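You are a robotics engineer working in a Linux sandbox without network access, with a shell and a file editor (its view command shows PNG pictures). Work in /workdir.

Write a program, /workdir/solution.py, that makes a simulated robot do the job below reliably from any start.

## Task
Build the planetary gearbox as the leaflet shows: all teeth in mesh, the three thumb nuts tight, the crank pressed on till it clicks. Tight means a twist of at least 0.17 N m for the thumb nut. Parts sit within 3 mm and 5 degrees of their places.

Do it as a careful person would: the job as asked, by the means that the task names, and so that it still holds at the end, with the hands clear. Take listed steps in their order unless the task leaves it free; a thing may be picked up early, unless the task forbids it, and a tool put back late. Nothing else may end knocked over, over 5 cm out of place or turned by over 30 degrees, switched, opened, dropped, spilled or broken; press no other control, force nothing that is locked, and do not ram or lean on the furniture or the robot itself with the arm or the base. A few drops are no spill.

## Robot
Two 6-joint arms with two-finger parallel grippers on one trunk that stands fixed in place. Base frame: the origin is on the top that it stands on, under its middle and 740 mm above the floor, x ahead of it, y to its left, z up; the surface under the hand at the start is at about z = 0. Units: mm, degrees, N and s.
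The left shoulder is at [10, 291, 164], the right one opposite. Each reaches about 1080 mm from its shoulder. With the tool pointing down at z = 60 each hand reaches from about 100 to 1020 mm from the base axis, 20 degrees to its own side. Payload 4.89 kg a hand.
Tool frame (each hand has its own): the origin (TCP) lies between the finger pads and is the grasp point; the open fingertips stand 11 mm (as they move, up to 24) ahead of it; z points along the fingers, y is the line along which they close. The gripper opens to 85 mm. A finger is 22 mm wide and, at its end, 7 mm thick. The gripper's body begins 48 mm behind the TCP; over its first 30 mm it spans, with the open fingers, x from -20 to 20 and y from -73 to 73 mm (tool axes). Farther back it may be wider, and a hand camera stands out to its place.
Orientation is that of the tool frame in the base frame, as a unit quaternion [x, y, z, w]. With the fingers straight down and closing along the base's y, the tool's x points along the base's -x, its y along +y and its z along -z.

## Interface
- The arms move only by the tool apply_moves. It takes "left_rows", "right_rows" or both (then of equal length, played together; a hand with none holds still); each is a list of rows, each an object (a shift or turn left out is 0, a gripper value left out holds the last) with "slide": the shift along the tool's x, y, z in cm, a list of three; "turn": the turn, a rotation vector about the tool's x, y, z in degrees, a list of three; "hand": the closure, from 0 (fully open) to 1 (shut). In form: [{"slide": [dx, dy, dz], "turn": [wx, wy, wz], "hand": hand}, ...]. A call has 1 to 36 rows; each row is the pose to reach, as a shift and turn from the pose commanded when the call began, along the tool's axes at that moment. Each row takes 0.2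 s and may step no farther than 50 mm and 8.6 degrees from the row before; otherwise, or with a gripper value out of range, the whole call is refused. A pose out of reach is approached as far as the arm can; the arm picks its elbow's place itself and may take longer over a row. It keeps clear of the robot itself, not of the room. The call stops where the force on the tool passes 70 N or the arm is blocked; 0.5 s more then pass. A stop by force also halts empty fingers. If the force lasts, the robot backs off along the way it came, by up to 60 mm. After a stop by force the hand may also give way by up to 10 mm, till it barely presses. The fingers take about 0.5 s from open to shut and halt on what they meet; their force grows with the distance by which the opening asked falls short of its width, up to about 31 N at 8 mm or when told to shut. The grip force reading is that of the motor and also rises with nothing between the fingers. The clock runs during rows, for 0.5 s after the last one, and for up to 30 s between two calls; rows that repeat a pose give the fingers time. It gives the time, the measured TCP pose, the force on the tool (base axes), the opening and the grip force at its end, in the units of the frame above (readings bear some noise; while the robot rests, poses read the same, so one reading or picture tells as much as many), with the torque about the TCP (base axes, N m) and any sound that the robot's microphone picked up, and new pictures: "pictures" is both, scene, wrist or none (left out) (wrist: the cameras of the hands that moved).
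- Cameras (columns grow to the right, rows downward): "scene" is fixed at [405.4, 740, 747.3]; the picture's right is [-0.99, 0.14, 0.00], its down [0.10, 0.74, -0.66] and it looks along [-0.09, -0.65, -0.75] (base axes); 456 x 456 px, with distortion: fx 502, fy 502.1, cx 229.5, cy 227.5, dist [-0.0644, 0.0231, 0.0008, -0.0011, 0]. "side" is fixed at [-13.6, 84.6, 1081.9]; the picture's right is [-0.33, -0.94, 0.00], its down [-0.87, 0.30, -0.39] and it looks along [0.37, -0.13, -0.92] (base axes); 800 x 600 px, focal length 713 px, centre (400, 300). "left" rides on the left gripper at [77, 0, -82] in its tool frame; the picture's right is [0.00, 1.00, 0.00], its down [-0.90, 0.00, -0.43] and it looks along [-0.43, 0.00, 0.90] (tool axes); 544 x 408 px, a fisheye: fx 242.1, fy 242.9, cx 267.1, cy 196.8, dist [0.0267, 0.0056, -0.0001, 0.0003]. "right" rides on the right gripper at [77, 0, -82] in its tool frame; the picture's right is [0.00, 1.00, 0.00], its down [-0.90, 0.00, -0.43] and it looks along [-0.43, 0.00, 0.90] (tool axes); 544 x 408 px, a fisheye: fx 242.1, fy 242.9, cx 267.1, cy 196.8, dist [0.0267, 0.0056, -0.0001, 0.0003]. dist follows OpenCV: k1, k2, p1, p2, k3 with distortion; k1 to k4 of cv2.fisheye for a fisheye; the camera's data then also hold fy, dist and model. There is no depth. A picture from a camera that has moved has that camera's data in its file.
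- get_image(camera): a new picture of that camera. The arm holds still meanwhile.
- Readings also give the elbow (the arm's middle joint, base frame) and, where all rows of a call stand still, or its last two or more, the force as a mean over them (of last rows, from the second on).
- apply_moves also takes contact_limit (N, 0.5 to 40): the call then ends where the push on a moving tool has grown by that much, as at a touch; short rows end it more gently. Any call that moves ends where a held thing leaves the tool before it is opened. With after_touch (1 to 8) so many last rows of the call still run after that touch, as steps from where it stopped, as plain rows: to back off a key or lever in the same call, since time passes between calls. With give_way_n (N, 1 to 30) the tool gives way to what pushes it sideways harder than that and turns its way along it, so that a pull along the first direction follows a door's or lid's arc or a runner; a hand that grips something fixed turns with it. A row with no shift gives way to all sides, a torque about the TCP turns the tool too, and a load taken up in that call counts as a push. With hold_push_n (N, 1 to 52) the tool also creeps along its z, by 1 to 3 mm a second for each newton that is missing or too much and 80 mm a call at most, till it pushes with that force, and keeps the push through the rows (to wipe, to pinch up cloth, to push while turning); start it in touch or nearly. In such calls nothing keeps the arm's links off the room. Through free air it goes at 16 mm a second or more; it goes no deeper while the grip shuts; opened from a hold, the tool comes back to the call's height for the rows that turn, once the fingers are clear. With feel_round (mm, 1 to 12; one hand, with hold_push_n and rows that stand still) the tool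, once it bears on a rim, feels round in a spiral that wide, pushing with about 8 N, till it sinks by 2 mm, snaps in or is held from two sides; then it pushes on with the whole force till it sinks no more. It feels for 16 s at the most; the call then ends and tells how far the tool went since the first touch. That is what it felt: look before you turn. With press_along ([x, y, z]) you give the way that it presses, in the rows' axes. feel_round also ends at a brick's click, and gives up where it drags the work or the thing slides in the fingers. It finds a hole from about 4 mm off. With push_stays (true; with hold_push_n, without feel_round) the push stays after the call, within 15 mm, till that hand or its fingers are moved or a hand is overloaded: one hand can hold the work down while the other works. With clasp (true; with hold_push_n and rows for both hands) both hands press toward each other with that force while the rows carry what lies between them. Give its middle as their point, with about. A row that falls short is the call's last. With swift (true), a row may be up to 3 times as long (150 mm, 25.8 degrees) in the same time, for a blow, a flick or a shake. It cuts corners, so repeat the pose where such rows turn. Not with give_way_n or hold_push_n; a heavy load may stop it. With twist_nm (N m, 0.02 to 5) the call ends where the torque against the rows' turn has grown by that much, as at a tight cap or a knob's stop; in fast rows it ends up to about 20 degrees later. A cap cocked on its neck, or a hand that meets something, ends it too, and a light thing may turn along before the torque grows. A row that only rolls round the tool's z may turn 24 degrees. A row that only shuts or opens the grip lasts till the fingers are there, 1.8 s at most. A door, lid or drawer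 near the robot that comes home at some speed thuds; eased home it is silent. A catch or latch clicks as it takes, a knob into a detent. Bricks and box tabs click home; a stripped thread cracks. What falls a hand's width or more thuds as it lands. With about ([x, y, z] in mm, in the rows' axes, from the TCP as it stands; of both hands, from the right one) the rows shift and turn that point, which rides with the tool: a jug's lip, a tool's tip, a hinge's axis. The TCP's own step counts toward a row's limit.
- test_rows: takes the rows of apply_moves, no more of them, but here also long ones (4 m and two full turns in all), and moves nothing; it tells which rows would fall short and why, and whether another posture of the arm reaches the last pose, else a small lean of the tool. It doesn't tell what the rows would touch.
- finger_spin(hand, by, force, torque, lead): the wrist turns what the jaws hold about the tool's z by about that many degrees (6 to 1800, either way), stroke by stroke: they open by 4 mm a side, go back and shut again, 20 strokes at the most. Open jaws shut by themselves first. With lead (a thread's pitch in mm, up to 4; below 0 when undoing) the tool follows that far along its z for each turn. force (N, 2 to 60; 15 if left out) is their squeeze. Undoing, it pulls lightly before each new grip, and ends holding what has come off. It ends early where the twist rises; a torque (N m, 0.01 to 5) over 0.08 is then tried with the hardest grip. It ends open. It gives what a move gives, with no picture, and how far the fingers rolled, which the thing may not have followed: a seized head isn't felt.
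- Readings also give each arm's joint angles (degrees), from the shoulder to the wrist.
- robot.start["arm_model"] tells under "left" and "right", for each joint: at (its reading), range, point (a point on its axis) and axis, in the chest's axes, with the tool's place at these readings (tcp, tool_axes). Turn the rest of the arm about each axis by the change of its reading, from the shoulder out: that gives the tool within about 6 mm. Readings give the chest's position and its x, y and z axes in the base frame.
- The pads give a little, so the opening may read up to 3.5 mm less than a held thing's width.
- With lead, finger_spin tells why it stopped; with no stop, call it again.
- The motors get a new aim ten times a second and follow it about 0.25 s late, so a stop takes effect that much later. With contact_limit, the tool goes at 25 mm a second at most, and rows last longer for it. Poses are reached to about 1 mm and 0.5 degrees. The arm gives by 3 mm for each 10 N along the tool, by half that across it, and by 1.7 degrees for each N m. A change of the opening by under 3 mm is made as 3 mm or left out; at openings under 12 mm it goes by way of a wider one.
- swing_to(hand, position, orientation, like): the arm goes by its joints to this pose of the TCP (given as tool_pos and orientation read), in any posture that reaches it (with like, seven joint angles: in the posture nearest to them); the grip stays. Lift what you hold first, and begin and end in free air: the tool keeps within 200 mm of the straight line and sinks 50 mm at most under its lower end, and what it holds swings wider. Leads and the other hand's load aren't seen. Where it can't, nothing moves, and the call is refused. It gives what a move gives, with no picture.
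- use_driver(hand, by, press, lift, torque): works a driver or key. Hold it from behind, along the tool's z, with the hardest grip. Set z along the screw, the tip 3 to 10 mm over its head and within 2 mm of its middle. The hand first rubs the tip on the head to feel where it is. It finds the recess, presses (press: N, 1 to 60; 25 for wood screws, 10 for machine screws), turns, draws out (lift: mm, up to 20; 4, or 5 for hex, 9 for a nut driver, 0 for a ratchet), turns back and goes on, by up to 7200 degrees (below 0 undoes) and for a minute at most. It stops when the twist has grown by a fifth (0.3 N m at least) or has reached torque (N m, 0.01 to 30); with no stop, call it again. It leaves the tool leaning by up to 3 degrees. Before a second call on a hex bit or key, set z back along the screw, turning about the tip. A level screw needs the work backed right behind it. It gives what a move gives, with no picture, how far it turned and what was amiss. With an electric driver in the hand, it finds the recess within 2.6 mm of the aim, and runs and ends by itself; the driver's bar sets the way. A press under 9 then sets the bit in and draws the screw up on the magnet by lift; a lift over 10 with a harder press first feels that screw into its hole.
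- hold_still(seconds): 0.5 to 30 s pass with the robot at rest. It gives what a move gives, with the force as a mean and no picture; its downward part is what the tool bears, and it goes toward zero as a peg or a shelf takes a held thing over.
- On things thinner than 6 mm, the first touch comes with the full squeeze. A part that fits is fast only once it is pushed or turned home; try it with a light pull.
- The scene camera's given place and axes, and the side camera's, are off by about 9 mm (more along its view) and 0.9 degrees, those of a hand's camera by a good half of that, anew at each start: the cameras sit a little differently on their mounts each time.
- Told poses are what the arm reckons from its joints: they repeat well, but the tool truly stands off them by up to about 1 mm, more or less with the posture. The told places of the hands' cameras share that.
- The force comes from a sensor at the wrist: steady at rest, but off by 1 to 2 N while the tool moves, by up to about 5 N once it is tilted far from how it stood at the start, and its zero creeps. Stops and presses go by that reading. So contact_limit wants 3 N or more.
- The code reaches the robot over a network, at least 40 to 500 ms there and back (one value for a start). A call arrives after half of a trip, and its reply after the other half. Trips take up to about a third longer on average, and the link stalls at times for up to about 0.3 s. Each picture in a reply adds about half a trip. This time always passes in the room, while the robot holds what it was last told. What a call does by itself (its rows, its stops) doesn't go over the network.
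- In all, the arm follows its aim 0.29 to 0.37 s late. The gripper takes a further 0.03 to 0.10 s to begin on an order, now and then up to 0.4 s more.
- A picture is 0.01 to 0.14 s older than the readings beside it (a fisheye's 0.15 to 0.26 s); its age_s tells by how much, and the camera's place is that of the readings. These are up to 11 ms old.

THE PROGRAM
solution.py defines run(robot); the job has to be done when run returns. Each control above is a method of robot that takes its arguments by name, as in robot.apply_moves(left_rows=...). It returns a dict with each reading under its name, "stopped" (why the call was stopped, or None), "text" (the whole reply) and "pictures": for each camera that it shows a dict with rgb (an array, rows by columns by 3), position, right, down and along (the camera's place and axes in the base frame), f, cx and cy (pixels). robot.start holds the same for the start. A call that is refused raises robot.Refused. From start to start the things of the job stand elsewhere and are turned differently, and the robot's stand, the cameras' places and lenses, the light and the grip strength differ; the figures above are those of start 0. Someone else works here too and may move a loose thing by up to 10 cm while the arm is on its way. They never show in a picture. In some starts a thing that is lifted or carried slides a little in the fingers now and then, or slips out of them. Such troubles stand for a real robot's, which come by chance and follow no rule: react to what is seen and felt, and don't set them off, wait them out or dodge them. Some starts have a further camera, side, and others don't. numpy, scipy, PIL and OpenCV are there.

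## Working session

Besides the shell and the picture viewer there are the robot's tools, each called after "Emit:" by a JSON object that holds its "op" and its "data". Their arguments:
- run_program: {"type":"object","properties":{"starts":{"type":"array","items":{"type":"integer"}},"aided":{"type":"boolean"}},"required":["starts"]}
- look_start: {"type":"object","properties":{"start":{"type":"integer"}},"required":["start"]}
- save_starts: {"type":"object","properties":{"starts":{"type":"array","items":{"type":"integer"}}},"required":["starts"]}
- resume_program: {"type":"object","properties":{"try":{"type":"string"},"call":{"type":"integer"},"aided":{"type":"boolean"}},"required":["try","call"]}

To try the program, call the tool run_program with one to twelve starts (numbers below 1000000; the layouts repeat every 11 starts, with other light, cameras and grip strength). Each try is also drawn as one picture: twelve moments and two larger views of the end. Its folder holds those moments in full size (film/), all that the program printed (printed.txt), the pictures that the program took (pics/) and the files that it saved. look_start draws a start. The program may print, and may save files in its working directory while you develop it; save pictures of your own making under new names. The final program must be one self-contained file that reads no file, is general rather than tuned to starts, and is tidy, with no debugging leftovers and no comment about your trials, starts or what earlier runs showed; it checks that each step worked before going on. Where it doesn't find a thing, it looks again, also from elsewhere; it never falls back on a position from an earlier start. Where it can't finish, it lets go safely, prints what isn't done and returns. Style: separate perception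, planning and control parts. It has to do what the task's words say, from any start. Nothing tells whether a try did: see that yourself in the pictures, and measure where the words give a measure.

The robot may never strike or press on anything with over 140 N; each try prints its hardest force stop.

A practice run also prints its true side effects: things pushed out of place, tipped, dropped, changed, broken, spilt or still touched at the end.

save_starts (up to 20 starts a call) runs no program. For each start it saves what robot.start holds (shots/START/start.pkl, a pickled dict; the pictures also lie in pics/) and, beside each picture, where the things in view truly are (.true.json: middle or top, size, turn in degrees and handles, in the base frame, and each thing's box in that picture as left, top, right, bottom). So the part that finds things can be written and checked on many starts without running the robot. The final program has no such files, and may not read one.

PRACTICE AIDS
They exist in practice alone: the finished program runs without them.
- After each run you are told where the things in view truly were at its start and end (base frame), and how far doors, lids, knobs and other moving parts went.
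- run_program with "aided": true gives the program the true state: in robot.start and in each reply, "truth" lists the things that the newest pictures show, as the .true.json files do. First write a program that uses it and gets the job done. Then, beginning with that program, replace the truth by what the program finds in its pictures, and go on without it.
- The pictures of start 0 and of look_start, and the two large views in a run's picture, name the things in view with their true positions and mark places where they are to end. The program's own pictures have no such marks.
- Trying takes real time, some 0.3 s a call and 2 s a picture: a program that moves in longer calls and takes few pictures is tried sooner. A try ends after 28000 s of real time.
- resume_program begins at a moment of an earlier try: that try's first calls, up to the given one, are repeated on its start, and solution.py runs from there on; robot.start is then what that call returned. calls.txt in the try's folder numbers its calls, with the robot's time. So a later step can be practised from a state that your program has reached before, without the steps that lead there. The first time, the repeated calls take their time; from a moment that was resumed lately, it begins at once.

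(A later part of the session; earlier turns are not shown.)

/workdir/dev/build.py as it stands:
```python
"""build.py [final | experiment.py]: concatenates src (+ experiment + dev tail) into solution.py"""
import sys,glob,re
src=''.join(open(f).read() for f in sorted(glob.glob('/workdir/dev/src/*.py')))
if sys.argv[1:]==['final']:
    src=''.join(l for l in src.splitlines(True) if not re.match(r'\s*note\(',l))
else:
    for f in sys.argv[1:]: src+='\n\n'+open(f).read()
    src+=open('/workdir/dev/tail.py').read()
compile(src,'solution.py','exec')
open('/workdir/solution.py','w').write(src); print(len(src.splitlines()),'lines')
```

```bash
cd /workdir; sed -n 1,420p dev/src/c_perception.py
```

```text
# ======================================================================================================
# Perception
# ======================================================================================================

@dataclass
class Mount:
    """How a hand camera sits on its tool."""
    told: np.ndarray                                                    # in the tool's frame, as the robot tells it
    offset: np.ndarray = field(default_factory=lambda: np.zeros(3))     # of told camera places from told tool places
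    correction: np.ndarray = field(default_factory=lambda: np.eye(4))   # from the told camera to the true one


def camera_pose(picture):
    result = pose(picture['position'])
    axes = np.stack([picture['right'], picture['down'], picture['along']], 1)
    result[:3, :3] = Rotation.from_matrix(axes).as_matrix()
    return result


def pixel_grid(low, high, step=1):
    return np.stack(np.meshgrid(np.arange(low[0], high[0], step), np.arange(low[1], high[1], step)), -1)


def sample(image, pixels):
    """Interpolated values of an image at pixels of any shape (..., 2)."""
    flat = np.asarray(pixels, np.float32).reshape(-1, 2)
    padded = np.resize(flat, (len(flat) // 256 + 1, 256, 2))
    values = cv2.remap(image, padded, None, cv2.INTER_LINEAR, borderMode=cv2.BORDER_CONSTANT)
    return values.reshape(-1, *image.shape[2:])[:len(flat)].reshape(*pixels.shape[:-1], *image.shape[2:])


class View:
    """One picture of a hand's fisheye camera, scaled so that the bare table is white with a brightness of 1."""

    def __init__(self, picture, mount, reading, opening, screens):
        self.mount, self.opening = mount, opening
        self.reading = reading      # the tool pose last read
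        self.screens = screens      # balls that stand for the robot's links
        self.stated = camera_pose(picture)
        self.focal = np.array([picture['f'], picture.get('fy', picture['f'])])
        self.middle = np.array([picture['cx'], picture['cy']])
        self.distortion = np.array(picture['dist'], float)[:4]
        rgb = np.asarray(picture['rgb'], np.float32)
        self.free = self._free_pixels(rgb)
        self.image = rgb / self._table_colour(rgb[self.free > 0][::7])
        self.hue, self.saturation, self.value = cv2.split(
            cv2.cvtColor(cv2.GaussianBlur(self.image, (0, 0), 0.7), cv2.COLOR_RGB2HSV))
        self.depth = np.broadcast_to(np.inf, self.free.shape)       # distance to the known things in the picture
        self.explained = 0.0                                        # how much each pixel looks like such a thing
        self._likeness, self._evidence = {}, {}

    @property
    def told(self):
        return shifted(self.stated, -self.mount.offset)

    @property
    def tool(self):
        return self.told @ inverse(self.mount.told)

    @property
    def camera(self):
        return self.told @ self.mount.correction

    @property
    def eye(self):
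        return self.camera[:3, 3]

    def from_tool(self):
        """The same picture with the tool's frame in place of the base frame."""
        view = copy.copy(self)
        view.stated = shifted(self.mount.told, self.mount.offset)
        return view

    def knowing(self, things, balls):
        """The same picture, told which things are in it and which balls are in the way."""
        view = copy.copy(self)
        view.free, view._evidence = self.free.copy(), {}
        layers = [self.rendered(thing) for thing in things]
        view.depth = np.min(layers, 0)
        for thing, layer in zip(things, layers):
            shown = cv2.dilate((np.isfinite(layer) & (layer == view.depth)).astype(np.float32), np.ones((5, 5)))
            view.explained = np.maximum(view.explained, shown * self.likeness(thing.kind.colour))
        for ball in np.vstack([balls, self.screens]):
            centre = np.round(self.project(ball[:3])).astype(int).tolist()
            cv2.circle(view.free, centre, int(ball[3] * self.pixels_per_mm(ball[:3])), 0.0, -1)
        return view

    def rendered(self, thing):
        """Map of the distance to the thing, infinite beside it."""
        result = np.full_like(self.free, np.inf)
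        outline = self.project(thing.points)
        low, high = (np.clip(corner, 0, result.shape[::-1]).astype(int) for corner in (outline.min(0) - 5, outline.max(0) + 6))
        pixels = pixel_grid(low, high).reshape(-1, 2)
        result[pixels[:, 1], pixels[:, 0]] = depths(thing, self, pixels)
        return result

    def _free_pixels(self, rgb):
        """Mask of the pixels that lie inside the lens's circle and do not show the gripper."""
        height, width = rgb.shape[:2]
        pixels = pixel_grid((0, 0), (width, height), 2) + 0.5
        to_tool = inverse(self.tool)
        rays = (self.rays(pixels) @ to_tool[:3, :3].T).reshape(-1, 3).astype(np.float32)
        free = np.linalg.norm((pixels - self.middle) / self.focal, axis=-1).ravel() < 1.1
        for low, high in gripper_boxes(self.opening):
            near, far = box_crossing(transform(to_tool, self.eye).astype(np.float32), rays, low - 0.7, high + 0.7)
            free &= near >= far
        mask = cv2.resize(free.reshape(pixels.shape[:2]).astype(np.float32), (width, height),
                          interpolation=cv2.INTER_NEAREST)
        return cv2.erode(mask, np.ones((3, 3)), borderValue=0)

    @staticmethod
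    def _table_colour(colours):
        value = colours.max(1)
        grey = (value - colours.min(1) < 0.27 * value) & (value > 0.6 * np.percentile(value, 85))
        return np.median(colours[grey] if grey.sum() > 50 else colours, 0) + 1.0

    def _bend(self, angle):
        return 1.0 + np.polyval([*self.distortion[::-1], 0.0], angle * angle)

    def lens(self, points):
        """Pixels of points given in the camera's frame."""
        off_axis = np.hypot(points[..., 0], points[..., 1]) + 1e-9
        angle = np.arctan2(off_axis, points[..., 2])
        return self.middle + self.focal * points[..., :2] * (angle * self._bend(angle) / off_axis)[..., None]

    def project(self, points):
        return self.lens(transform(inverse(self.camera), points))

    def rays(self, pixels):
        bent = (pixels - self.middle) / self.focal
        size = np.linalg.norm(bent, axis=-1) + 1e-9
        angle = size
        for _ in range(4):
            angle = size / self._bend(angle)
        local = np.concatenate([bent * (np.sin(angle) / size)[..., None], np.cos(angle)[..., None]], -1)
        return local @ self.camera[:3, :3].T

    def on_level(self, pixels, z):
        """Where the rays through these pixels meet a level plane."""
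        rays = self.rays(np.asarray(pixels, float))
        return self.eye + rays * ((z - self.eye[2]) / np.minimum(rays[..., 2], -1e-3))[..., None]

    def sees(self, points):
        return sample(self.free, self.project(points)) > 0.99

    def pixels_per_mm(self, point):
        return self.focal[0] / np.linalg.norm(point - self.eye)

    def likeness(self, colour):
        """Map of how much each pixel looks like a part of this colour, from 0 to 1."""
        if colour not in self._likeness:
            if len(self._likeness) >= 3:        # to save memory
                self._likeness.clear()
            self._likeness[colour] = self._compute_likeness(colour).astype(np.float32)
        return self._likeness[colour]

    def evidence(self, colour):
        """Map of how much each pixel speaks for (up to 1) or against (down to -1) an unknown part of this colour."""
        if colour not in self._evidence:
            likeness, other = self.likeness(colour), np.maximum(self.likeness('table'), self.explained)
            self._evidence[colour] = (likeness * (1.0 - self.explained) - (1.0 - likeness) * np.maximum(other, 0.3)) * self.free
        return self._evidence[colour]

    def _compute_likeness(self, colour):
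        vivid = ramp(self.saturation, 0.2, 0.42) * ramp(self.saturation * self.value, 0.04, 0.1)
        if colour == 'table':
            return ramp(self.saturation, 0.3, 0.2) * ramp(self.value, 0.4, 0.55)
        if colour == 'paper':
            return ramp(self.saturation, 0.3, 0.2) * ramp(self.value, 0.9, 1.4)
        if colour == 'dark':
            return ramp(self.value, 0.62, 0.4) * (1 - ramp(self.saturation * self.value, 0.14, 0.24))
        if colour == 'black':
            return ramp(self.value / self._background(), 0.75, 0.5) * (1 - ramp(self.saturation * self.value, 0.1, 0.18))
        if colour == 'white':
            return ramp(self.value / self._background(), 1.06, 1.18) * (1 - vivid)
        if colour == 'steel':
            smooth = cv2.medianBlur(np.clip(self.image * 140, 0, 255).astype(np.uint8), 35) / 140.0
            return ramp(np.linalg.norm(self.image - smooth, axis=2), 0.05, 0.25)
        return vivid * ramp(np.abs(wrap(self.hue - colour)), 17.0, 9.0)

    def _background(self):
        """Brightness of the table round each pixel."""
        table_like = (self.free > 0) & (self.saturation < 0.2) & (self.value > 0.5)
        small = (np.where(table_like, np.minimum(self.value, 1.8), 1.0)[::4, ::4] * 140).astype(np.uint8)
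        return cv2.resize(cv2.medianBlur(small, 27), self.value.shape[::-1]).astype(np.float32) / 140.0

    def edge_feature(self, colour, crease):
        """Map that is higher on the inner side of a part's edge than on the outer side."""
        if colour in ('dark', 'black'):
            return 1.0 / (self.value + 0.1)
        if colour == 'white':
            return (self.value * (1.0 - self.saturation) + 0.05) ** 2
        return (self.likeness(colour) * self.value if crease else self.likeness(colour)) + 0.2


# ---- Fitting a model's edges to pictures -------------------------------------------------------------

@dataclass
class Edges:
    """Points on a model (in its frame) with the pixels where the picture shows them."""
    view: View
    points: np.ndarray
    pixels: np.ndarray
    normals: np.ndarray
    sought: int

    def misfit(self, model_to_camera):
        return ((self.view.lens(transform(model_to_camera, self.points)) - self.pixels) * self.normals).sum(1)


@dataclass
class Fit:
    pose: np.ndarray
    support: float      # share of the model's visible edge points that lie on an edge of the picture
    count: int          # number of those points


def depths(thing, view, pixels):
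    to_thing = inverse(thing.pose)
    return thing.kind.solid.hit(transform(to_thing, view.eye), view.rays(pixels) @ to_thing[:3, :3].T)


def visible_edges(thing, view, others, with_creases):
    """The model's edge points that the view should show: points, pixels, outward normals, crease or outline."""
    solid = thing.kind.solid
    eye = transform(inverse(thing.pose), view.eye)
    to_eye, sides = eye[:2] - solid.points[:, :2], solid.corners
    facing = [sides[:, k] * to_eye[:, 1] - sides[:, k + 1] * to_eye[:, 0] for k in (0, 2)]
    index = np.flatnonzero(facing[0] * facing[1] <= 0)
    pixels = view.project(transform(thing.pose, solid.points[index]))
    tangents = view.project(transform(thing.pose, solid.points[index] + 0.2 * solid.along[index])) - pixels
    distance = np.linalg.norm(solid.points[index] - eye, axis=1)
    normals = unit(tangents)[:, ::-1] * (1, -1)
    keep = np.linalg.norm(tangents, axis=1) > 0.06 * view.focal[0] / distance
    keep &= np.minimum(sample(view.free, pixels + 2 * normals), sample(view.free, pixels - 2 * normals)) > 0.99
    index, pixels, normals, distance = index[keep], pixels[keep], normals[keep], distance[keep]

    ahead, behind = (depths(thing, view, pixels + side * normals) for side in (0.7, -0.7))
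    outline = np.isfinite(ahead) != np.isfinite(behind)
    outward = np.where(np.isfinite(ahead), -1.0, 1.0)
    crease = np.zeros(len(index), bool)
    if with_creases:
        to_local = thing.pose[:3, :3]
        sunk = [solid.points[index, 2] - eye[2] - np.minimum(depths(thing, view, pixels + side * normals), 1e4)
                * (view.rays(pixels + side * normals) @ to_local)[:, 2] for side in (2.0, -2.0)]
        level = [np.abs(drop) < 0.55 for drop in sunk]
        crease = solid.on_top[index] & ~outline & ((level[0] & (sunk[1] > 0.7)) | (level[1] & (sunk[0] > 0.7)))
        outward = np.where(crease, np.where(level[0], -1.0, 1.0), outward)
    keep = outline | crease
    index, pixels, distance, crease = index[keep], pixels[keep], distance[keep], crease[keep]
    normals = (normals * outward[:, None])[keep]

    keep = np.isfinite(depths(thing, view, pixels - 2.5 * normals))
    keep &= crease | np.isinf(depths(thing, view, pixels + 3.0 * normals))
    for other in others:
        for side in (-2.5, 2.5):
            depth = depths(other, view, pixels + side * normals)
            keep &= np.isinf(depth) if other.kind.colour == thing.kind.colour else depth > distance - 1.0
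    return solid.points[index[keep]], pixels[keep], normals[keep], crease[keep]


def find_edges(thing, view, reach, others=()):
    """Searches across each of the model's edges, `reach` pixels either way, for that edge in the picture."""
    points, pixels, normals, crease = visible_edges(thing, view, others, thing.kind.creases and reach <= 4)
    if not len(points):
        return Edges(view, points, pixels, normals, 0)
    offsets = np.arange(-reach - 2.5, reach + 2.51, 0.5)
    lines = pixels[:, None] + offsets[None, :, None] * normals[:, None]
    colours = sample(view.image, lines)
    slope = ndimage.gaussian_filter1d(np.linalg.norm(colours[:, 2:] - colours[:, :-2], axis=2), 1.0, axis=1)[:, 3:-3]
    feature = sample(view.edge_feature(thing.kind.colour, False), lines)
    if crease.any():
        feature[crease] = sample(view.edge_feature(thing.kind.colour, True), lines[crease])
    drop = (1.0 - feature[:, 8:] / np.maximum(feature[:, :-8], 1e-3))[:, 1:-1]
    free = sample(view.free, lines)
    offsets = offsets[5:-5]
    before, here, after = slope[:, :-2], slope[:, 1:-1], slope[:, 2:]
    usable = (here >= before) & (here > after) & (drop > 0.15) & (np.minimum(free[:, 9:-1], free[:, 1:-9]) > 0.5)
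    score = usable * drop * np.sqrt(here) * (1.0 - 0.3 * (offsets / reach) ** 2)
    best = np.arange(len(points)), score.argmax(1)
    peak = offsets[best[1]] + 0.25 * (before - after)[best] / np.minimum((before - 2 * here + after)[best], -1e-6)
    found = score[best] > 0
    return Edges(view, points[found], (pixels + peak[:, None] * normals)[found], normals[found], len(points))


def nudged(frame, change, pivot):
    """The pose shifted by change[:3] and turned by change[3:6] about the point `pivot` of its own frame."""
    return shifted(turned_about(frame, transform(frame, pivot), change[3:6]), change[:3])


def refine(kinds, start, views, spread, others=(), reaches=(6, 3, 2, 2), expected=None):
    """Fits the pose shared by rigidly joined models. `spread` tells how far the three shifts and three turns may
    plausibly lie from the expected pose."""
    expected = start if expected is None else expected
    pivot = kinds[0].solid.middle * UP
    change = np.zeros(7)
    change[:3] = transform(start, pivot) - transform(expected, pivot)
    change[3:6] = turn_of(start @ inverse(expected))
    spread = np.array([*spread, 0.3])       # the last unknown is how far blur moves all edges outward
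    found = []

    def misfits(values):
        placed = nudged(expected, values, pivot)
        return [edges.misfit(to_camera @ placed) + values[6] for edges, to_camera in found]

    def residuals(values, softness):
        weighted = [np.sign(misfit) * np.sqrt(np.log1p((misfit / softness) ** 2)) * softness
                    / (0.8 * np.sqrt(max(len(misfit), 150) / 150)) for misfit in misfits(values)]
        return np.concatenate(weighted + [values / spread])

    for reach in reaches:
        placed = nudged(expected, change, pivot)
        found = [(find_edges(Thing(kind, placed), view, reach, others), inverse(view.camera))
                 for view in views for kind in kinds]
        change = change + least_squares(lambda step: residuals(change + step, 0.3 * reach), np.zeros(7),
                                        x_scale=np.minimum(spread, 1), max_nfev=10).x
    count = sum(int((np.abs(misfit) < 1.0).sum()) for misfit in misfits(change))
    return Fit(nudged(expected, change, pivot), count / max(1, sum(edges.sought for edges, _ in found)), count)


def align(mount, views):
    """Splits the step from the tool's told place to the camera's into a part that turns with the tool and one that
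    does not; the views have to be turned in different ways."""
    turns = np.vstack([np.c_[view.reading[:3, :3], np.eye(3)] for view in views] + [0.2 * np.eye(6)[3:]])
    steps = np.concatenate([(view.stated - view.reading)[:3, 3] for view in views] + [np.zeros(3)])
    mount.told[:3, 3], mount.offset = np.linalg.lstsq(turns, steps, rcond=None)[0].reshape(2, 3)


def calibrate(mount, views, plate):
    """Finds the mount's correction from views of the base plate. Returns the plate's fit."""
    values = np.zeros(8)
    spread = np.array([8.0, 8.0, 15.0, 1.0, 1.0, 1.0, 50.0, 50.0])
    found = []

    def misfits(trial):
        correction, placed = pose(trial[:3], trial[3:6]), shifted(plate, (*trial[6:], 0))
        return np.concatenate([edges.misfit(inverse(edges.view.told @ correction) @ placed) for edges in found])

    for reach in (36, 18, 8, 4, 2, 2):
        found = [find_edges(Thing(BASE, shifted(plate, (*values[6:], 0))), view, reach) for view in views]
        values = values + least_squares(lambda step: np.r_[misfits(values + step), (values + step) / spread],
                                        np.zeros(8), loss='soft_l1', f_scale=0.1 * reach, max_nfev=20).x
        mount.correction = pose(values[:3], values[3:6])
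    count = int((np.abs(misfits(values)) < 1.0).sum())
    return Fit(shifted(plate, (*values[6:], 0)), count / max(1, sum(edges.sought for edges in found)), count)


# ---- Finding a part's pose without a close guess ----------------------------------------------------

def match_silhouette(kind, guess, view, radius):
    """Slides the model's silhouette up to `radius` mm over the part's colour. Returns the score and the pose."""
    points, centre = transform(guess, kind.solid.skin), Thing(kind, guess).centre
    scale = view.pixels_per_mm(centre)
    pixels = np.round(view.project(points)).astype(int)
    margin = int(radius * scale) + 2
    low, high = pixels.min(0) - 3, pixels.max(0) + 4
    if (high - low).max() > 900 or not view.sees(points[::20]).any():
        return 0.0, guess
    columns, rows = np.clip(pixels, 0, np.subtract(view.depth.shape[::-1], 1)).T
    pixels = pixels[np.linalg.norm(points - view.eye, axis=1) < view.depth[rows, columns] + 3.0] - low
    shape = np.zeros((high - low)[::-1], np.float32)
    shape[pixels[:, 1], pixels[:, 0]] = 1.0
    shape = cv2.morphologyEx(shape, cv2.MORPH_CLOSE, np.ones((int(1.5 * scale) + 2,) * 2), borderValue=0)
    window = cv2.warpAffine(view.evidence(kind.colour), np.c_[np.eye(2), margin - low], (high - low + 2 * margin).tolist())
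    _, score, _, corner = cv2.minMaxLoc(cv2.matchTemplate(window, shape, cv2.TM_CCORR))
    moved = view.on_level(view.project(centre) + np.array(corner) - margin, centre[2])
    return score / scale ** 2, shifted(guess, moved - centre)


def match_views(kind, guess, views, radius):
    """Matches the silhouette in each view. Returns the score and the pose where the lines of sight meet."""
    centre, total = Thing(kind, guess).centre, 0.0
    stiffness, pull = np.eye(3), np.zeros(3)
    for view in views:
        score, placed = match_silhouette(kind, guess, view, radius)
        shift = (placed - guess)[:3, 3]
        ray = unit(centre + shift - view.eye)
        across = max(score, 0.0) * (np.eye(3) - np.outer(ray, ray))
        stiffness, pull, total = stiffness + across, pull + across @ shift, total + score
    return total, shifted(guess, np.linalg.solve(stiffness, pull))


def agreement(thing, views):
    """How much the pixels that would show the thing speak for it."""
    total = 0.0
    for view in views:
        depth = view.rendered(thing)
        rows, columns = np.nonzero(depth < view.depth + 3.0)
        hits = transform(inverse(thing.pose), view.eye + view.rays(np.c_[columns, rows]) * depth[rows, columns, None])
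        weights = np.where(np.hypot(hits[:, 0], hits[:, 1]) < thing.kind.bore, -3.0, 1.0)
        total += weights @ view.evidence(thing.kind.colour)[rows, columns] / view.pixels_per_mm(thing.centre) ** 2
    return total


def fit_lying(kind, guess, views, shift, turn, others):
    """Fit of a part that keeps its height and tilt. The pictures may disagree a little about the height."""
    fit = refine([kind], guess, views, (shift, shift, 0.8, 0.01, 0.01, turn), others)
    doubt = 0.03 * max(0.0, (fit.pose[2, 3] - guess[2, 3]) ** 2 - 1.0)
    return Fit(at_height(fit.pose, guess[2, 3]), fit.support - doubt, fit.count)


def lying_fits(kind, way, near, views, radius, others):
    """Fits of a part that lies in a given way within `radius` of a point; the first view is the best."""
    period = kind.period if abs(way[2, 2]) > 0.99 else 360
    matches = []
    for yaw in np.arange(0, max(period, 1), 5.0 if period < 360 else 10.0):
        guess = upright(0, 0, 0, yaw) @ way
        guess = shifted(guess, (np.asarray(near) - Thing(kind, guess).centre) * (1, 1, 0))
        matches.append(match_silhouette(kind, guess, views[0], radius))
    matches.sort(key=lambda match: -match[0])
    return [Fit(matches[0][1], 0.0, 0)] + [
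        fit_lying(kind, match_silhouette(kind, guess, views[0], 4.0)[1], views, 20.0, 20.0, others)
        for score, guess in matches[:3] if score > max(0.3 * kind.area[0], 0.8 * matches[0][0])]


def locate(kind, near, views, radius=25.0, others=()):
    """Best fit of a part that lies on the table as such parts are laid out: upright, or the crank on its side."""
    ways = [np.eye(4)] + (fallen_poses(kind)[:2] if kind is CRANK else [])
```

```bash
cd /workdir; sed -n 420,820p dev/src/c_perception.py
```

```text
    ways = [np.eye(4)] + (fallen_poses(kind)[:2] if kind is CRANK else [])
    return max((fit for way in ways for fit in lying_fits(kind, way, near, views, radius, others)),
               key=lambda fit: fit.support)


def locate_again(part, view, others):
    """Fit of a part that should lie about as its pose says."""
    fits = [] if part.standing else [fit_lying(part.kind, part.pose, [view], 3.0, 5.0, others)]
    if part.standing or part.kind is CRANK:
        fits.append(locate(part.kind, part.centre, [view], 15.0, others))
    return max(fits, key=lambda fit: fit.support)


def orientations(kind):
    """Turns that lie about 20 degrees apart and cover all the ways in which the part may point."""
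    for tip in np.arange(0.0, 101.0 if kind.reversible else 181.0, 20.0):
        for yaw in np.linspace(0.0, 360.0, int(17.5 * np.sin(np.radians(tip))) + 1, endpoint=False):
            for spin in np.arange(0.0, max(kind.period, 1), 20.0):
                yield upright(0, 0, 0, yaw) @ pose(turn=(tip, 0, 0)) @ upright(0, 0, 0, spin)


def leaning_fits(kind, near, views, others):
    """Fits of a part that may be turned in any way, as when it has fallen on other things."""
    guesses = [pose(near) @ turn @ pose(-kind.solid.middle) for turn in orientations(kind)]
    matches = sorted((match_views(kind, guess, views, 8.0 + kind.solid.radius / 4) for guess in guesses),
                     key=lambda match: -match[0])
    unlike = []
    for _, guess in matches:
        if len(unlike) < 7 and sum(guess[:3, 2] @ other[:3, 2] > 0.9 for other in unlike) < 2:
            unlike.append(guess)
    for guess in unlike:
        for step in (8.0, 8.0, 4.0, 4.0, 2.0):
            turns = step * np.vstack([np.zeros(3), guess[:3, :3].T, -guess[:3, :3].T])
            guess = max((match_views(kind, turned_about(guess, Thing(kind, guess).centre, turn), views, 4.0) for turn in turns),
                        key=lambda match: match[0])[1]
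        fit = refine([kind], guess, views, (4, 4, 4, 8, 8, 8), others, (4, 3, 2, 2))
        if kind.period == 0:
            fit.pose = fit.pose @ upright(0, 0, 0, bearing(fit.pose[2, :2]) - 90.0)
        yield fit


def locate_anywhere(kind, near, views, others):
    """Best fit of a part that may lie in any way, on the table or on the other things; the views know of those.
    None if no such part is there."""
    fits = [fit for way in [np.eye(4), *fallen_poses(kind)]
            for fit in lying_fits(kind, way, near, views, 18.0 + 0.7 * kind.solid.radius, others)]
    lying, surfaces = len(fits), KDTree(np.vstack([thing.points for thing in others]))
    if surfaces.query(near)[0] < kind.solid.radius + 10.0:
        for fit in leaning_fits(kind, near, views, others):
            points = Thing(kind, fit.pose).points
            if surfaces.query(points)[0].min() < 4.0 and points[:, 2].min() > -2.0:
                fits.append(fit)
    scores = np.array([agreement(Thing(kind, fit.pose), views) for fit in fits])
    merits = scores / max(scores.max(), 1.0) + [0.5 * fit.support for fit in fits] + 0.06 * (np.arange(len(fits)) < lying)
    note('candidates', [(int(i < lying), Thing(kind, fits[i].pose).centre.round().tolist(), round(tilt_of(fits[i].pose)), round(scores[i]), round(fits[i].support, 2)) for i in np.argsort(-merits)[:4]])
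    best = merits.argmax()
    return fits[best] if fits[best].support > 0.4 and scores[best] > 0.5 * kind.area[0] else None


def strange_spots(kind, views, points):
    """Those of the points at which most speaks for an unknown part of this kind, the likeliest first."""
    votes = []
    for view in views:
        blur, signs = 0.5 * kind.solid.radius * view.focal[0] / view.eye[2], np.maximum(view.evidence(kind.colour), 0.0)
        within, around = (cv2.GaussianBlur(signs, (0, 0), size) for size in (blur, 4.0 * blur))
        votes.append(sample(within * ramp(around, 0.35, 0.15), view.project(points)))       # no wide areas
    votes = np.sqrt(np.sort(votes, 0)[-3:]).mean(0)
    for _ in range(3):
        best = votes.argmax()
        note('spot', points[best], round(votes[best], 2))
        if votes[best] > 0.2:
            yield points[best]
        votes[np.linalg.norm(points - points[best], axis=1) < 20.0 + kind.solid.radius] = 0.0


def locate_in_hand(kind, start, view, others):
    """Fit, in the tool's frame, of a held part. It can slide along the pads and swing between them."""
    others = [Thing(other.kind, inverse(view.tool) @ other.pose) for other in others]
    reaches = (4, 3, 2) if kind.colour == 'black' else (10, 5, 3, 2)       # the fingers are black too
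    return refine([kind], start, [view.from_tool()], (3, 0.7, 3, 0.7, 5, 1.5), others, reaches)


def seen_apart(kind, first, second, view):
    """How far apart two poses of a held part lie across the line of sight; along it, one picture tells little."""
    view, points = view.from_tool(), [Thing(kind, frame).points for frame in (first, second)]
    pixels = np.linalg.norm(view.project(points[0]) - view.project(points[1]), axis=1).mean()
    return pixels / view.pixels_per_mm(points[0].mean(0))


def best_turn(things, centre, views):
    """The turn about an upright axis, of a third of a circle at most, that best lays the things on their colours."""
    def overlap(turn):
        frame = turned_about(np.eye(4), centre, turn * UP)
        return sum(sample(view.likeness(thing.kind.colour) * view.free, view.project(transform(frame, thing.points))).sum()
                   for thing in things for view in views)

    return max(np.arange(-60.0, 60.0, 1.5), key=overlap)


def borne_out(thing, view, others):
    """The points on a thing's edges at which the view shows an edge."""
    edges = find_edges(thing, view, 3, others)
    return transform(thing.pose, edges.points[np.abs(edges.misfit(inverse(view.camera) @ thing.pose)) < 1.3])


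def shaft_faces(sun, eye, rays):
    """Numbers the faces that the rays meet at the end of the sun's shaft: three of the square, the shoulder under it,
    the gap round that, and the bridge."""
    to_square = inverse(sun @ upright(0, 0, SQUARE_FOOT, 45.0))
    eye, rays = transform(to_square, eye), rays @ to_square[:3, :3].T
    corner = np.array([SQUARE_HALF_SIDE, SQUARE_HALF_SIDE, SUN.solid.high[2] - SQUARE_FOOT])
    near, far = box_crossing(eye, rays, corner * (-1, -1, 0), corner)
    on_square = (np.abs(eye + near[:, None] * rays) - corner).argmax(1)
    radii = np.linalg.norm(eye - eye[2] / rays[:, 2:] * rays, axis=1)
    return np.where(near < far, on_square, 3 + np.digitize(radii, (8.3, 9.9)))


def locate_square(sun, views):
    """The sun's teeth look the same after a turn by one tooth. Its true turn is the one at which the faces at the end
    of its shaft part the pictures into the evenest patches."""
    def unevenness(faces, colours):
        means = np.array([np.bincount(faces, channel) for channel in colours.T]) / np.maximum(np.bincount(faces), 1)
        return np.log(((colours - means.T[faces]) ** 2).sum())

    middle, turns = transform(sun, (SQUARE_FOOT + 5.5) * UP), np.arange(-45.0, 45.0, 3.0)
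    disc, shifts = (pixel_grid((-size,) * 2, (size + 0.1,) * 2, 0.5).reshape(-1, 2) for size in (9.0, 1.0))
    costs = 0.005 * np.abs(wrap(turns, TOOTH_PITCH))
    for view in views:
        pixels = view.project(middle) + disc[np.linalg.norm(disc, axis=1) < 9.0] * view.pixels_per_mm(middle)
        rays, colours = view.rays(pixels), sample(view.image, pixels)
        costs += [min(unevenness(shaft_faces(sun @ upright(*shift, 0, turn), view.eye, rays), colours) for shift in shifts)
                  for turn in turns]
    note('square', turns[costs.argmin()], round(costs[np.abs(wrap(turns - turns[costs.argmin()], 90)) > 15].min() - costs.min(), 2))
    return sun @ upright(0, 0, 0, turns[costs.argmin()])


def locate_studs(plate, views, others=()):
    """The base's pose, given where its plate is: tries every turn and fits the best one."""
    turns = np.arange(-60.0, 60.0, 1.0)
    axis = (STUD_PLACES[:, None] + np.linspace(40.0, 56.0, 6)[:, None] * UP).reshape(-1, 3)
    points = np.array([transform(plate @ upright(0, 0, 0, turn), axis) for turn in turns])
    score = sum(sample(view.likeness('steel') * view.free, view.project(points)).sum(1) for view in views)
    best = turns[ndimage.gaussian_filter1d(score, 1.0, mode='wrap').argmax()]
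    return refine([BASE, STUDS], plate @ upright(0, 0, 0, best), views, (5, 5, 0.8, 0.01, 0.01, 5), others, (4, 3, 2))


# ---- Searching the table -----------------------------------------------------------------------------

@dataclass
class Sighting:
    place: np.ndarray
    weight: float
    view: View


def in_sight(eye, point, balls):
    """Whether the line from the eye to the point passes clear of all the balls."""
    ray = np.asarray(point) - eye
    share = np.clip((balls[:, :3] - eye) @ ray / (ray @ ray), 0.0, 1.0)
    return bool(np.all(np.linalg.norm(eye + share[:, None] * ray - balls[:, :3], axis=1) > balls[:, 3]))


def sightings(kind, view):
    """Patches of the part's colour and size that have bare table round them."""
    mask = ((view.likeness(kind.colour) > 0.5) & (view.free > 0)).astype(np.uint8)
    count, labels, stats, centres = cv2.connectedComponentsWithStats(cv2.morphologyEx(mask, cv2.MORPH_CLOSE, np.ones((3, 3))))
    for label in np.flatnonzero(stats[1:, cv2.CC_STAT_AREA] > 15) + 1:
        place = view.on_level(centres[label], kind.solid.middle[2])
        scale = view.pixels_per_mm(place)
        steepness = unit(view.eye - place)[2]
        area = stats[label, cv2.CC_STAT_AREA] / scale ** 2
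        if steepness < 0.55 or not kind.area[0] * steepness < area < kind.area[1]:
            continue
        distance = cv2.distanceTransform((labels != label).astype(np.uint8), cv2.DIST_L2, 3)
        margin = (distance > 2.5) & (distance < 4.5 + 5.0 * scale)
        bare = (view.likeness('table') * view.free)[margin].mean()
        darkness = np.median(view.value[labels == label]) / max(np.median(view.value[margin]), 0.1)
        if bare > 0.6 and (kind.colour != 'black' or darkness < 0.6) and in_sight(view.eye, place, view.screens):
            weight = view.likeness(kind.colour)[labels == label].mean() * bare ** 2 * scale * steepness
            yield Sighting(place, weight * min(1.0, area / (1.5 * kind.area[0])), view)


def grouped(found, radius=30.0):
    """Sightings of the same place, with the best sighting and the best group first."""
    groups = []
    for sighting in sorted(found, key=lambda sighting: -sighting.weight):
        group = next((group for group in groups if flat_distance(group[0].place, sighting.place) < radius), None)
        groups.append([sighting]) if group is None else group.append(sighting)
    return sorted(groups, key=lambda group: -sum(sighting.weight for sighting in group))


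def leaflet_points(across, up):
    """Points on the leaflet's face in its own frame; `up` runs from 0 at its lower edge to 1 at its top."""
    across, up = np.broadcast_arrays(across, up)
    return np.stack([up * LEAFLET_DEPTH, across, up * LEAFLET_HEIGHT], -1)


def locate_leaflet(views):
    """The pose at which the leaflet's lower and side edges best part paper from what is round it."""
    cell, ups = 4.0, np.array([0.0, 0.12, 0.24, 0.36, 0.48])
    xs, ys = np.arange(200.0, 1000.0, cell), np.arange(-700.0, 700.0, cell)
    maps = []
    for up in ups:
        points = np.stack(np.broadcast_arrays(xs[:, None], ys, up * LEAFLET_HEIGHT), -1)
        total, weight = 0.0, 0.05
        for view in views:
            pixels = view.project(points)
            trust = sample(view.free, pixels) * (300.0 / np.linalg.norm(points - view.eye, axis=-1)) ** 3
            total, weight = total + trust * sample(view.likeness('paper'), pixels), weight + trust
        maps.append(total / weight)
    half = LEAFLET_WIDTH / 2
    edge = [(0, (0, y), (1, 0)) for y in np.linspace(-half + 10, half - 10, 12)]
    edge += [(k, (ups[k] * LEAFLET_DEPTH + 8, side * half), (0, -side)) for k in range(len(ups)) for side in (-1, 1)]

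    def contrast(turn):
        total = 0.0
        for level, point, inward in edge:
            inner, outer = (transform(upright(0, 0, 0, turn), (*np.add(point, depth * np.array(inward)), 0))[:2] / cell
                            for depth in (5.0, -5.0))
            inside, outside = (np.roll(maps[level], -np.round(shift).astype(int), (0, 1)) for shift in (inner, outer))
            total = total + np.clip(inside - outside, -0.2, 0.3) + 0.1 * inside
        return total[:-40, 70:-70]

    turn = max(np.arange(-25.0, 25.1, 1.0), key=lambda turn: contrast(turn).max())
    scores = contrast(turn)
    row, column = np.unravel_index(scores.argmax(), scores.shape)
    return upright(xs[row], ys[column + 70], 0, turn)


def leaflet_balls(leaflet):
    """The leaflet's face and the foot behind it."""
    across = np.linspace(-LEAFLET_WIDTH / 2, LEAFLET_WIDTH / 2, 30)[:, None]
    face = leaflet_points(across, np.linspace(0.0, 1.0, 22))
    foot = leaflet_points(across, np.linspace(0.0, LEAFLET_FOOT / LEAFLET_DEPTH, 12)) * (1, 1, 0)
    return balls_at(transform(leaflet, np.concatenate([face, foot], 1)), 11.0)


class Scene:
    """What is known of where the things are."""

    def __init__(self, leaflet):
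        self.leaflet = leaflet_balls(leaflet)
        self.base = None
        self.parts = []

    def loose(self, kind):
        return [part for part in self.parts if part.kind is kind and not part.mounted]

    def mounted(self, kind=None):
        return [part for part in self.parts if part.mounted and kind in (None, part.kind)]

    def gearbox(self):
        return [Thing(BASE, self.base), Thing(STUDS, self.base), *self.mounted()] if self.base is not None else []

    def things(self):
        return self.gearbox() + [part for part in self.parts if not part.mounted]

    def without(self, part):
        return [thing for thing in self.things() if thing is not part]

    def _move_gearbox(self, start, end):
        """Moves the base and all that is mounted in the way that takes one pose to another."""
        motion = end @ inverse(start)
        self.base = levelled(motion @ self.base, 0.0)
        for part in self.mounted():
            part.pose = levelled(motion @ part.pose, part.pose[2, 3])

    def _turn_carrier(self, carrier, end):
        """Gives the carrier a new pose; the planets go with it and roll in the ring."""
        turn = wrap(yaw_of(end) - yaw_of(carrier.pose))
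        for planet in self.mounted(PLANET):
            planet.pose = upright(*(end @ inverse(carrier.pose) @ planet.pose)[:3, 3], yaw_of(planet.pose) - 2.0 * turn)
        carrier.pose = end

    def _count_teeth(self, views, held, most):
        """The ring's teeth look the same after a turn by one of them. Turns the gearbox by that number of teeth,
        up to `most` either way, at which the lugs and what sits on them fit best."""
        ring = self.mounted(RING)[0]

        def merit(teeth):
            turn = turned_about(np.eye(4), ring.pose[:3, 3], teeth * RING_PITCH * UP)
            things = [Thing(part.kind, turn @ part.pose) for part in self.mounted() if part.kind in (RING, BRIDGE, NUT)]
            points = np.vstack([borne_out(thing, view, [other for other in things if other is not thing] + held)
                                for thing in things for view in views])
            return (np.linalg.norm(points[:, :2] - ring.pose[:2, 3], axis=1) > STUD_CIRCLE - 5.0).sum() + 25 * (teeth == 0)

        merits = {teeth: merit(teeth) for teeth in range(-most, most + 1)}
        note('   teeth', [int(m) for m in merits.values()])
        self._move_gearbox(ring.pose, ring.pose @ upright(0, 0, 0, RING_PITCH * max(merits, key=merits.get)))

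    def track(self, views, load=None):
        """Follows the gearbox, which slides easily on the table, and the parts that can turn in it. Returns
        whether the views show them near where they were."""
        held = [Thing(load.kind, view.tool @ load.pose) for view in views if load]

        def fitted(kinds, start, shift, turn, reaches):
            others = [part for part in self.mounted() if part.kind not in kinds] + held
            fit = refine(kinds, start, views, (shift, shift, 0.5, 0.01, 0.01, turn), others, reaches)
            note('   ', kinds[0].name, show(fit.pose), round(fit.support, 2), fit.count, 'moved', (fit.pose - start)[:3, 3])
            return levelled(fit.pose, start[2, 3]) if fit.support > 0.5 and fit.count > 40 else None

        wide, narrow = (10, 5, 3, 2), (4, 3, 2)
        if not self.mounted():
            placed = fitted([BASE, STUDS], self.base, 10.0, 0.01, wide)
            if placed is None or flat_distance(placed[:3, 3], self.base[:3, 3]) > 3.0:
                return False
            self.base = placed
        for ring in self.mounted(RING):
            placed = fitted([RING], ring.pose, 10.0, 5.0, wide)
            if placed is None:
                return False
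            self._move_gearbox(ring.pose, placed)
            self._count_teeth(views, held, 2)
            if not self.mounted(SPACER):        # the studs have a little play in the ring
                placed = fitted([BASE, STUDS], at_height(ring.pose, 0.0), 0.3, 0.1, narrow)
                self.base = at_height(ring.pose, 0.0) if placed is None else placed
        for carrier in self.mounted(CARRIER) if load and load.kind in (PLANET, SUN) else []:
            placed = fitted([CARRIER], carrier.pose, 1.0, 4.0, (6, 3, 2))
            if placed is None:
                return load.kind is SUN
            self._turn_carrier(carrier, placed)
        for sun in [] if self.mounted(BRIDGE) else self.mounted(SUN):
            placed = fitted([SUN], sun.pose, 1.0, 4.0, narrow)
            sun.pose = sun.pose if placed is None else placed
        return True

    def find_gearbox(self, view):
        """Looks for the gearbox in a wide circle round where it was, and for how it and its carrier are turned."""
        if not self.mounted():
            plate = locate(BASE, self.base[:3, 3], [view], 130.0)
            note('find base', show(plate.pose), plate.support)
            if plate.support > 0.4:
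                self.base = upright(*plate.pose[:2, 3], 0.0, yaw_of(self.base))
            return
        ring = self.mounted(RING)[0]
        found = match_silhouette(RING, ring.pose, view, 130.0)[1]
        for _ in range(2):
            self._move_gearbox(ring.pose, found)
            turn = best_turn(self.mounted(RING) + self.mounted(BRIDGE) + self.mounted(NUT), ring.pose[:3, 3], [view])
            self._move_gearbox(ring.pose, ring.pose @ upright(0, 0, 0, turn))
            found = match_silhouette(RING, ring.pose, view, 8.0)[1]
        fit = refine([RING], found, [view], (5, 5, 0.5, 0.01, 0.01, 5), [part for part in self.mounted() if part is not ring])
        note('ring', show(found), show(fit.pose), fit.support, fit.count)
        self._move_gearbox(ring.pose, levelled(fit.pose, ring.pose[2, 3]))
        self._count_teeth([view], [], 6)
        for carrier in self.mounted(CARRIER):
            turn = best_turn([carrier, *self.mounted(PLANET)], ring.pose[:3, 3], [view])
            self._turn_carrier(carrier, carrier.pose @ upright(0, 0, 0, turn))
        note('find gearbox', show(ring.pose), [show(c.pose) for c in self.mounted(CARRIER)])

    def find(self, kind, views):
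        """Groups of sightings of this kind of part on the open table, the surest first."""
        others = [thing for thing in self.things() if thing.kind is not kind or thing.mounted]
        taken = np.vstack([thing.points[:, :2] for thing in others] + [self.leaflet[:, :2]])
        found = [sighting for view in views for sighting in sightings(kind, view)
                 if sighting.place[0] > 10.0 and in_sight(view.eye, sighting.place, self.leaflet)
                 and np.linalg.norm(taken - sighting.place[:2], axis=1).min() > 11.0]
        return [group for group in grouped(found) if sum(sighting.weight for sighting in group) > 0.45]

    def missing(self, kind):
        return kind.count - len(self.mounted(kind)) - len(self.loose(kind))

    def known_to(self, views):
        """The views, told of all the things whose places are known. The bridge's dark bore would pass for a spacer."""
        bores = balls_at([transform(bridge.pose, 10.0 * UP) for bridge in self.loose(BRIDGE)], 12.0)
        return [view.knowing(self.things(), np.vstack([self.leaflet, bores])) for view in views]

    def hiding_places(self):
        """Points over the table and over the gearbox where a lost part's middle may be."""
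        table = np.array(list(itertools.product(np.arange(0.0, 700.0, 5.0), np.arange(-650.0, 650.0, 5.0), [10.0])))
        near = table[np.linalg.norm(table[:, :2] - self.base[:2, 3], axis=1) < 110.0]
        return np.vstack([table] + [near + rise * UP for rise in np.arange(6.0, 75.0, 6.0)])

    def update(self, views, doubtful=True):
        """Notes the loose parts that the views show, and forgets those whose places they show to be bare."""
        for kind in LOOSE_KINDS:
            unseen = self.loose(kind)
            for group in self.find(kind, views)[:kind.count - len(self.mounted(kind))]:
                part = min(unseen, key=lambda part: flat_distance(part.centre, group[0].place), default=None)
                if part is not None and flat_distance(part.centre, group[0].place) < 14.0:
                    unseen.remove(part)
                    continue
                fit = locate(kind, group[0].place, [group[0].view])
                note('new', kind.name, show(fit.pose), round(fit.support, 2), self.missing(kind))
                if self.missing(kind) > 0 or (fit.support > 0.6 and all(
                        flat_distance(part.centre, Thing(kind, fit.pose).centre) > 10.0 for part in self.loose(kind))):
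                    self.parts.append(Thing(kind, fit.pose, doubtful=doubtful))
            for part in unseen:
                if any(self._bare(part, view) for view in views):
                    note('gone', kind.name, show(part.pose))
                    self.parts.remove(part)

    def _bare(self, part, view):
        """Whether the view shows the part's place from near by, with nothing of its colour there."""
        pixels = view.project(part.points)
        return bool(view.sees(part.points).all() and view.pixels_per_mm(part.centre) > 0.55
                    and in_sight(view.eye, part.centre, np.vstack([view.screens, self.leaflet]))
                    and sample(view.likeness(part.kind.colour), pixels).mean() < 0.1
                    and sample(view.likeness('table'), pixels).mean() > 0.8)
```

```bash
cd /workdir; cp -r dev/src dev/src_v8; python dev/build.py; python dev/off/names.py solution.py; pgrep -f python; free -m; df -h /workdir | tail -1; ls
```

```text
2435 lines
undefined set()
unused ['restore']
unknown attrs set()
440
               total        used        free      shared  buff/cache   available
Mem:            3984         375        3388          13         463        3609
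Swap:              0           0           0
/dev/vda        252G  9.8G   72G  13% /
dev
pics
runs
shots
solution.py
start0
```

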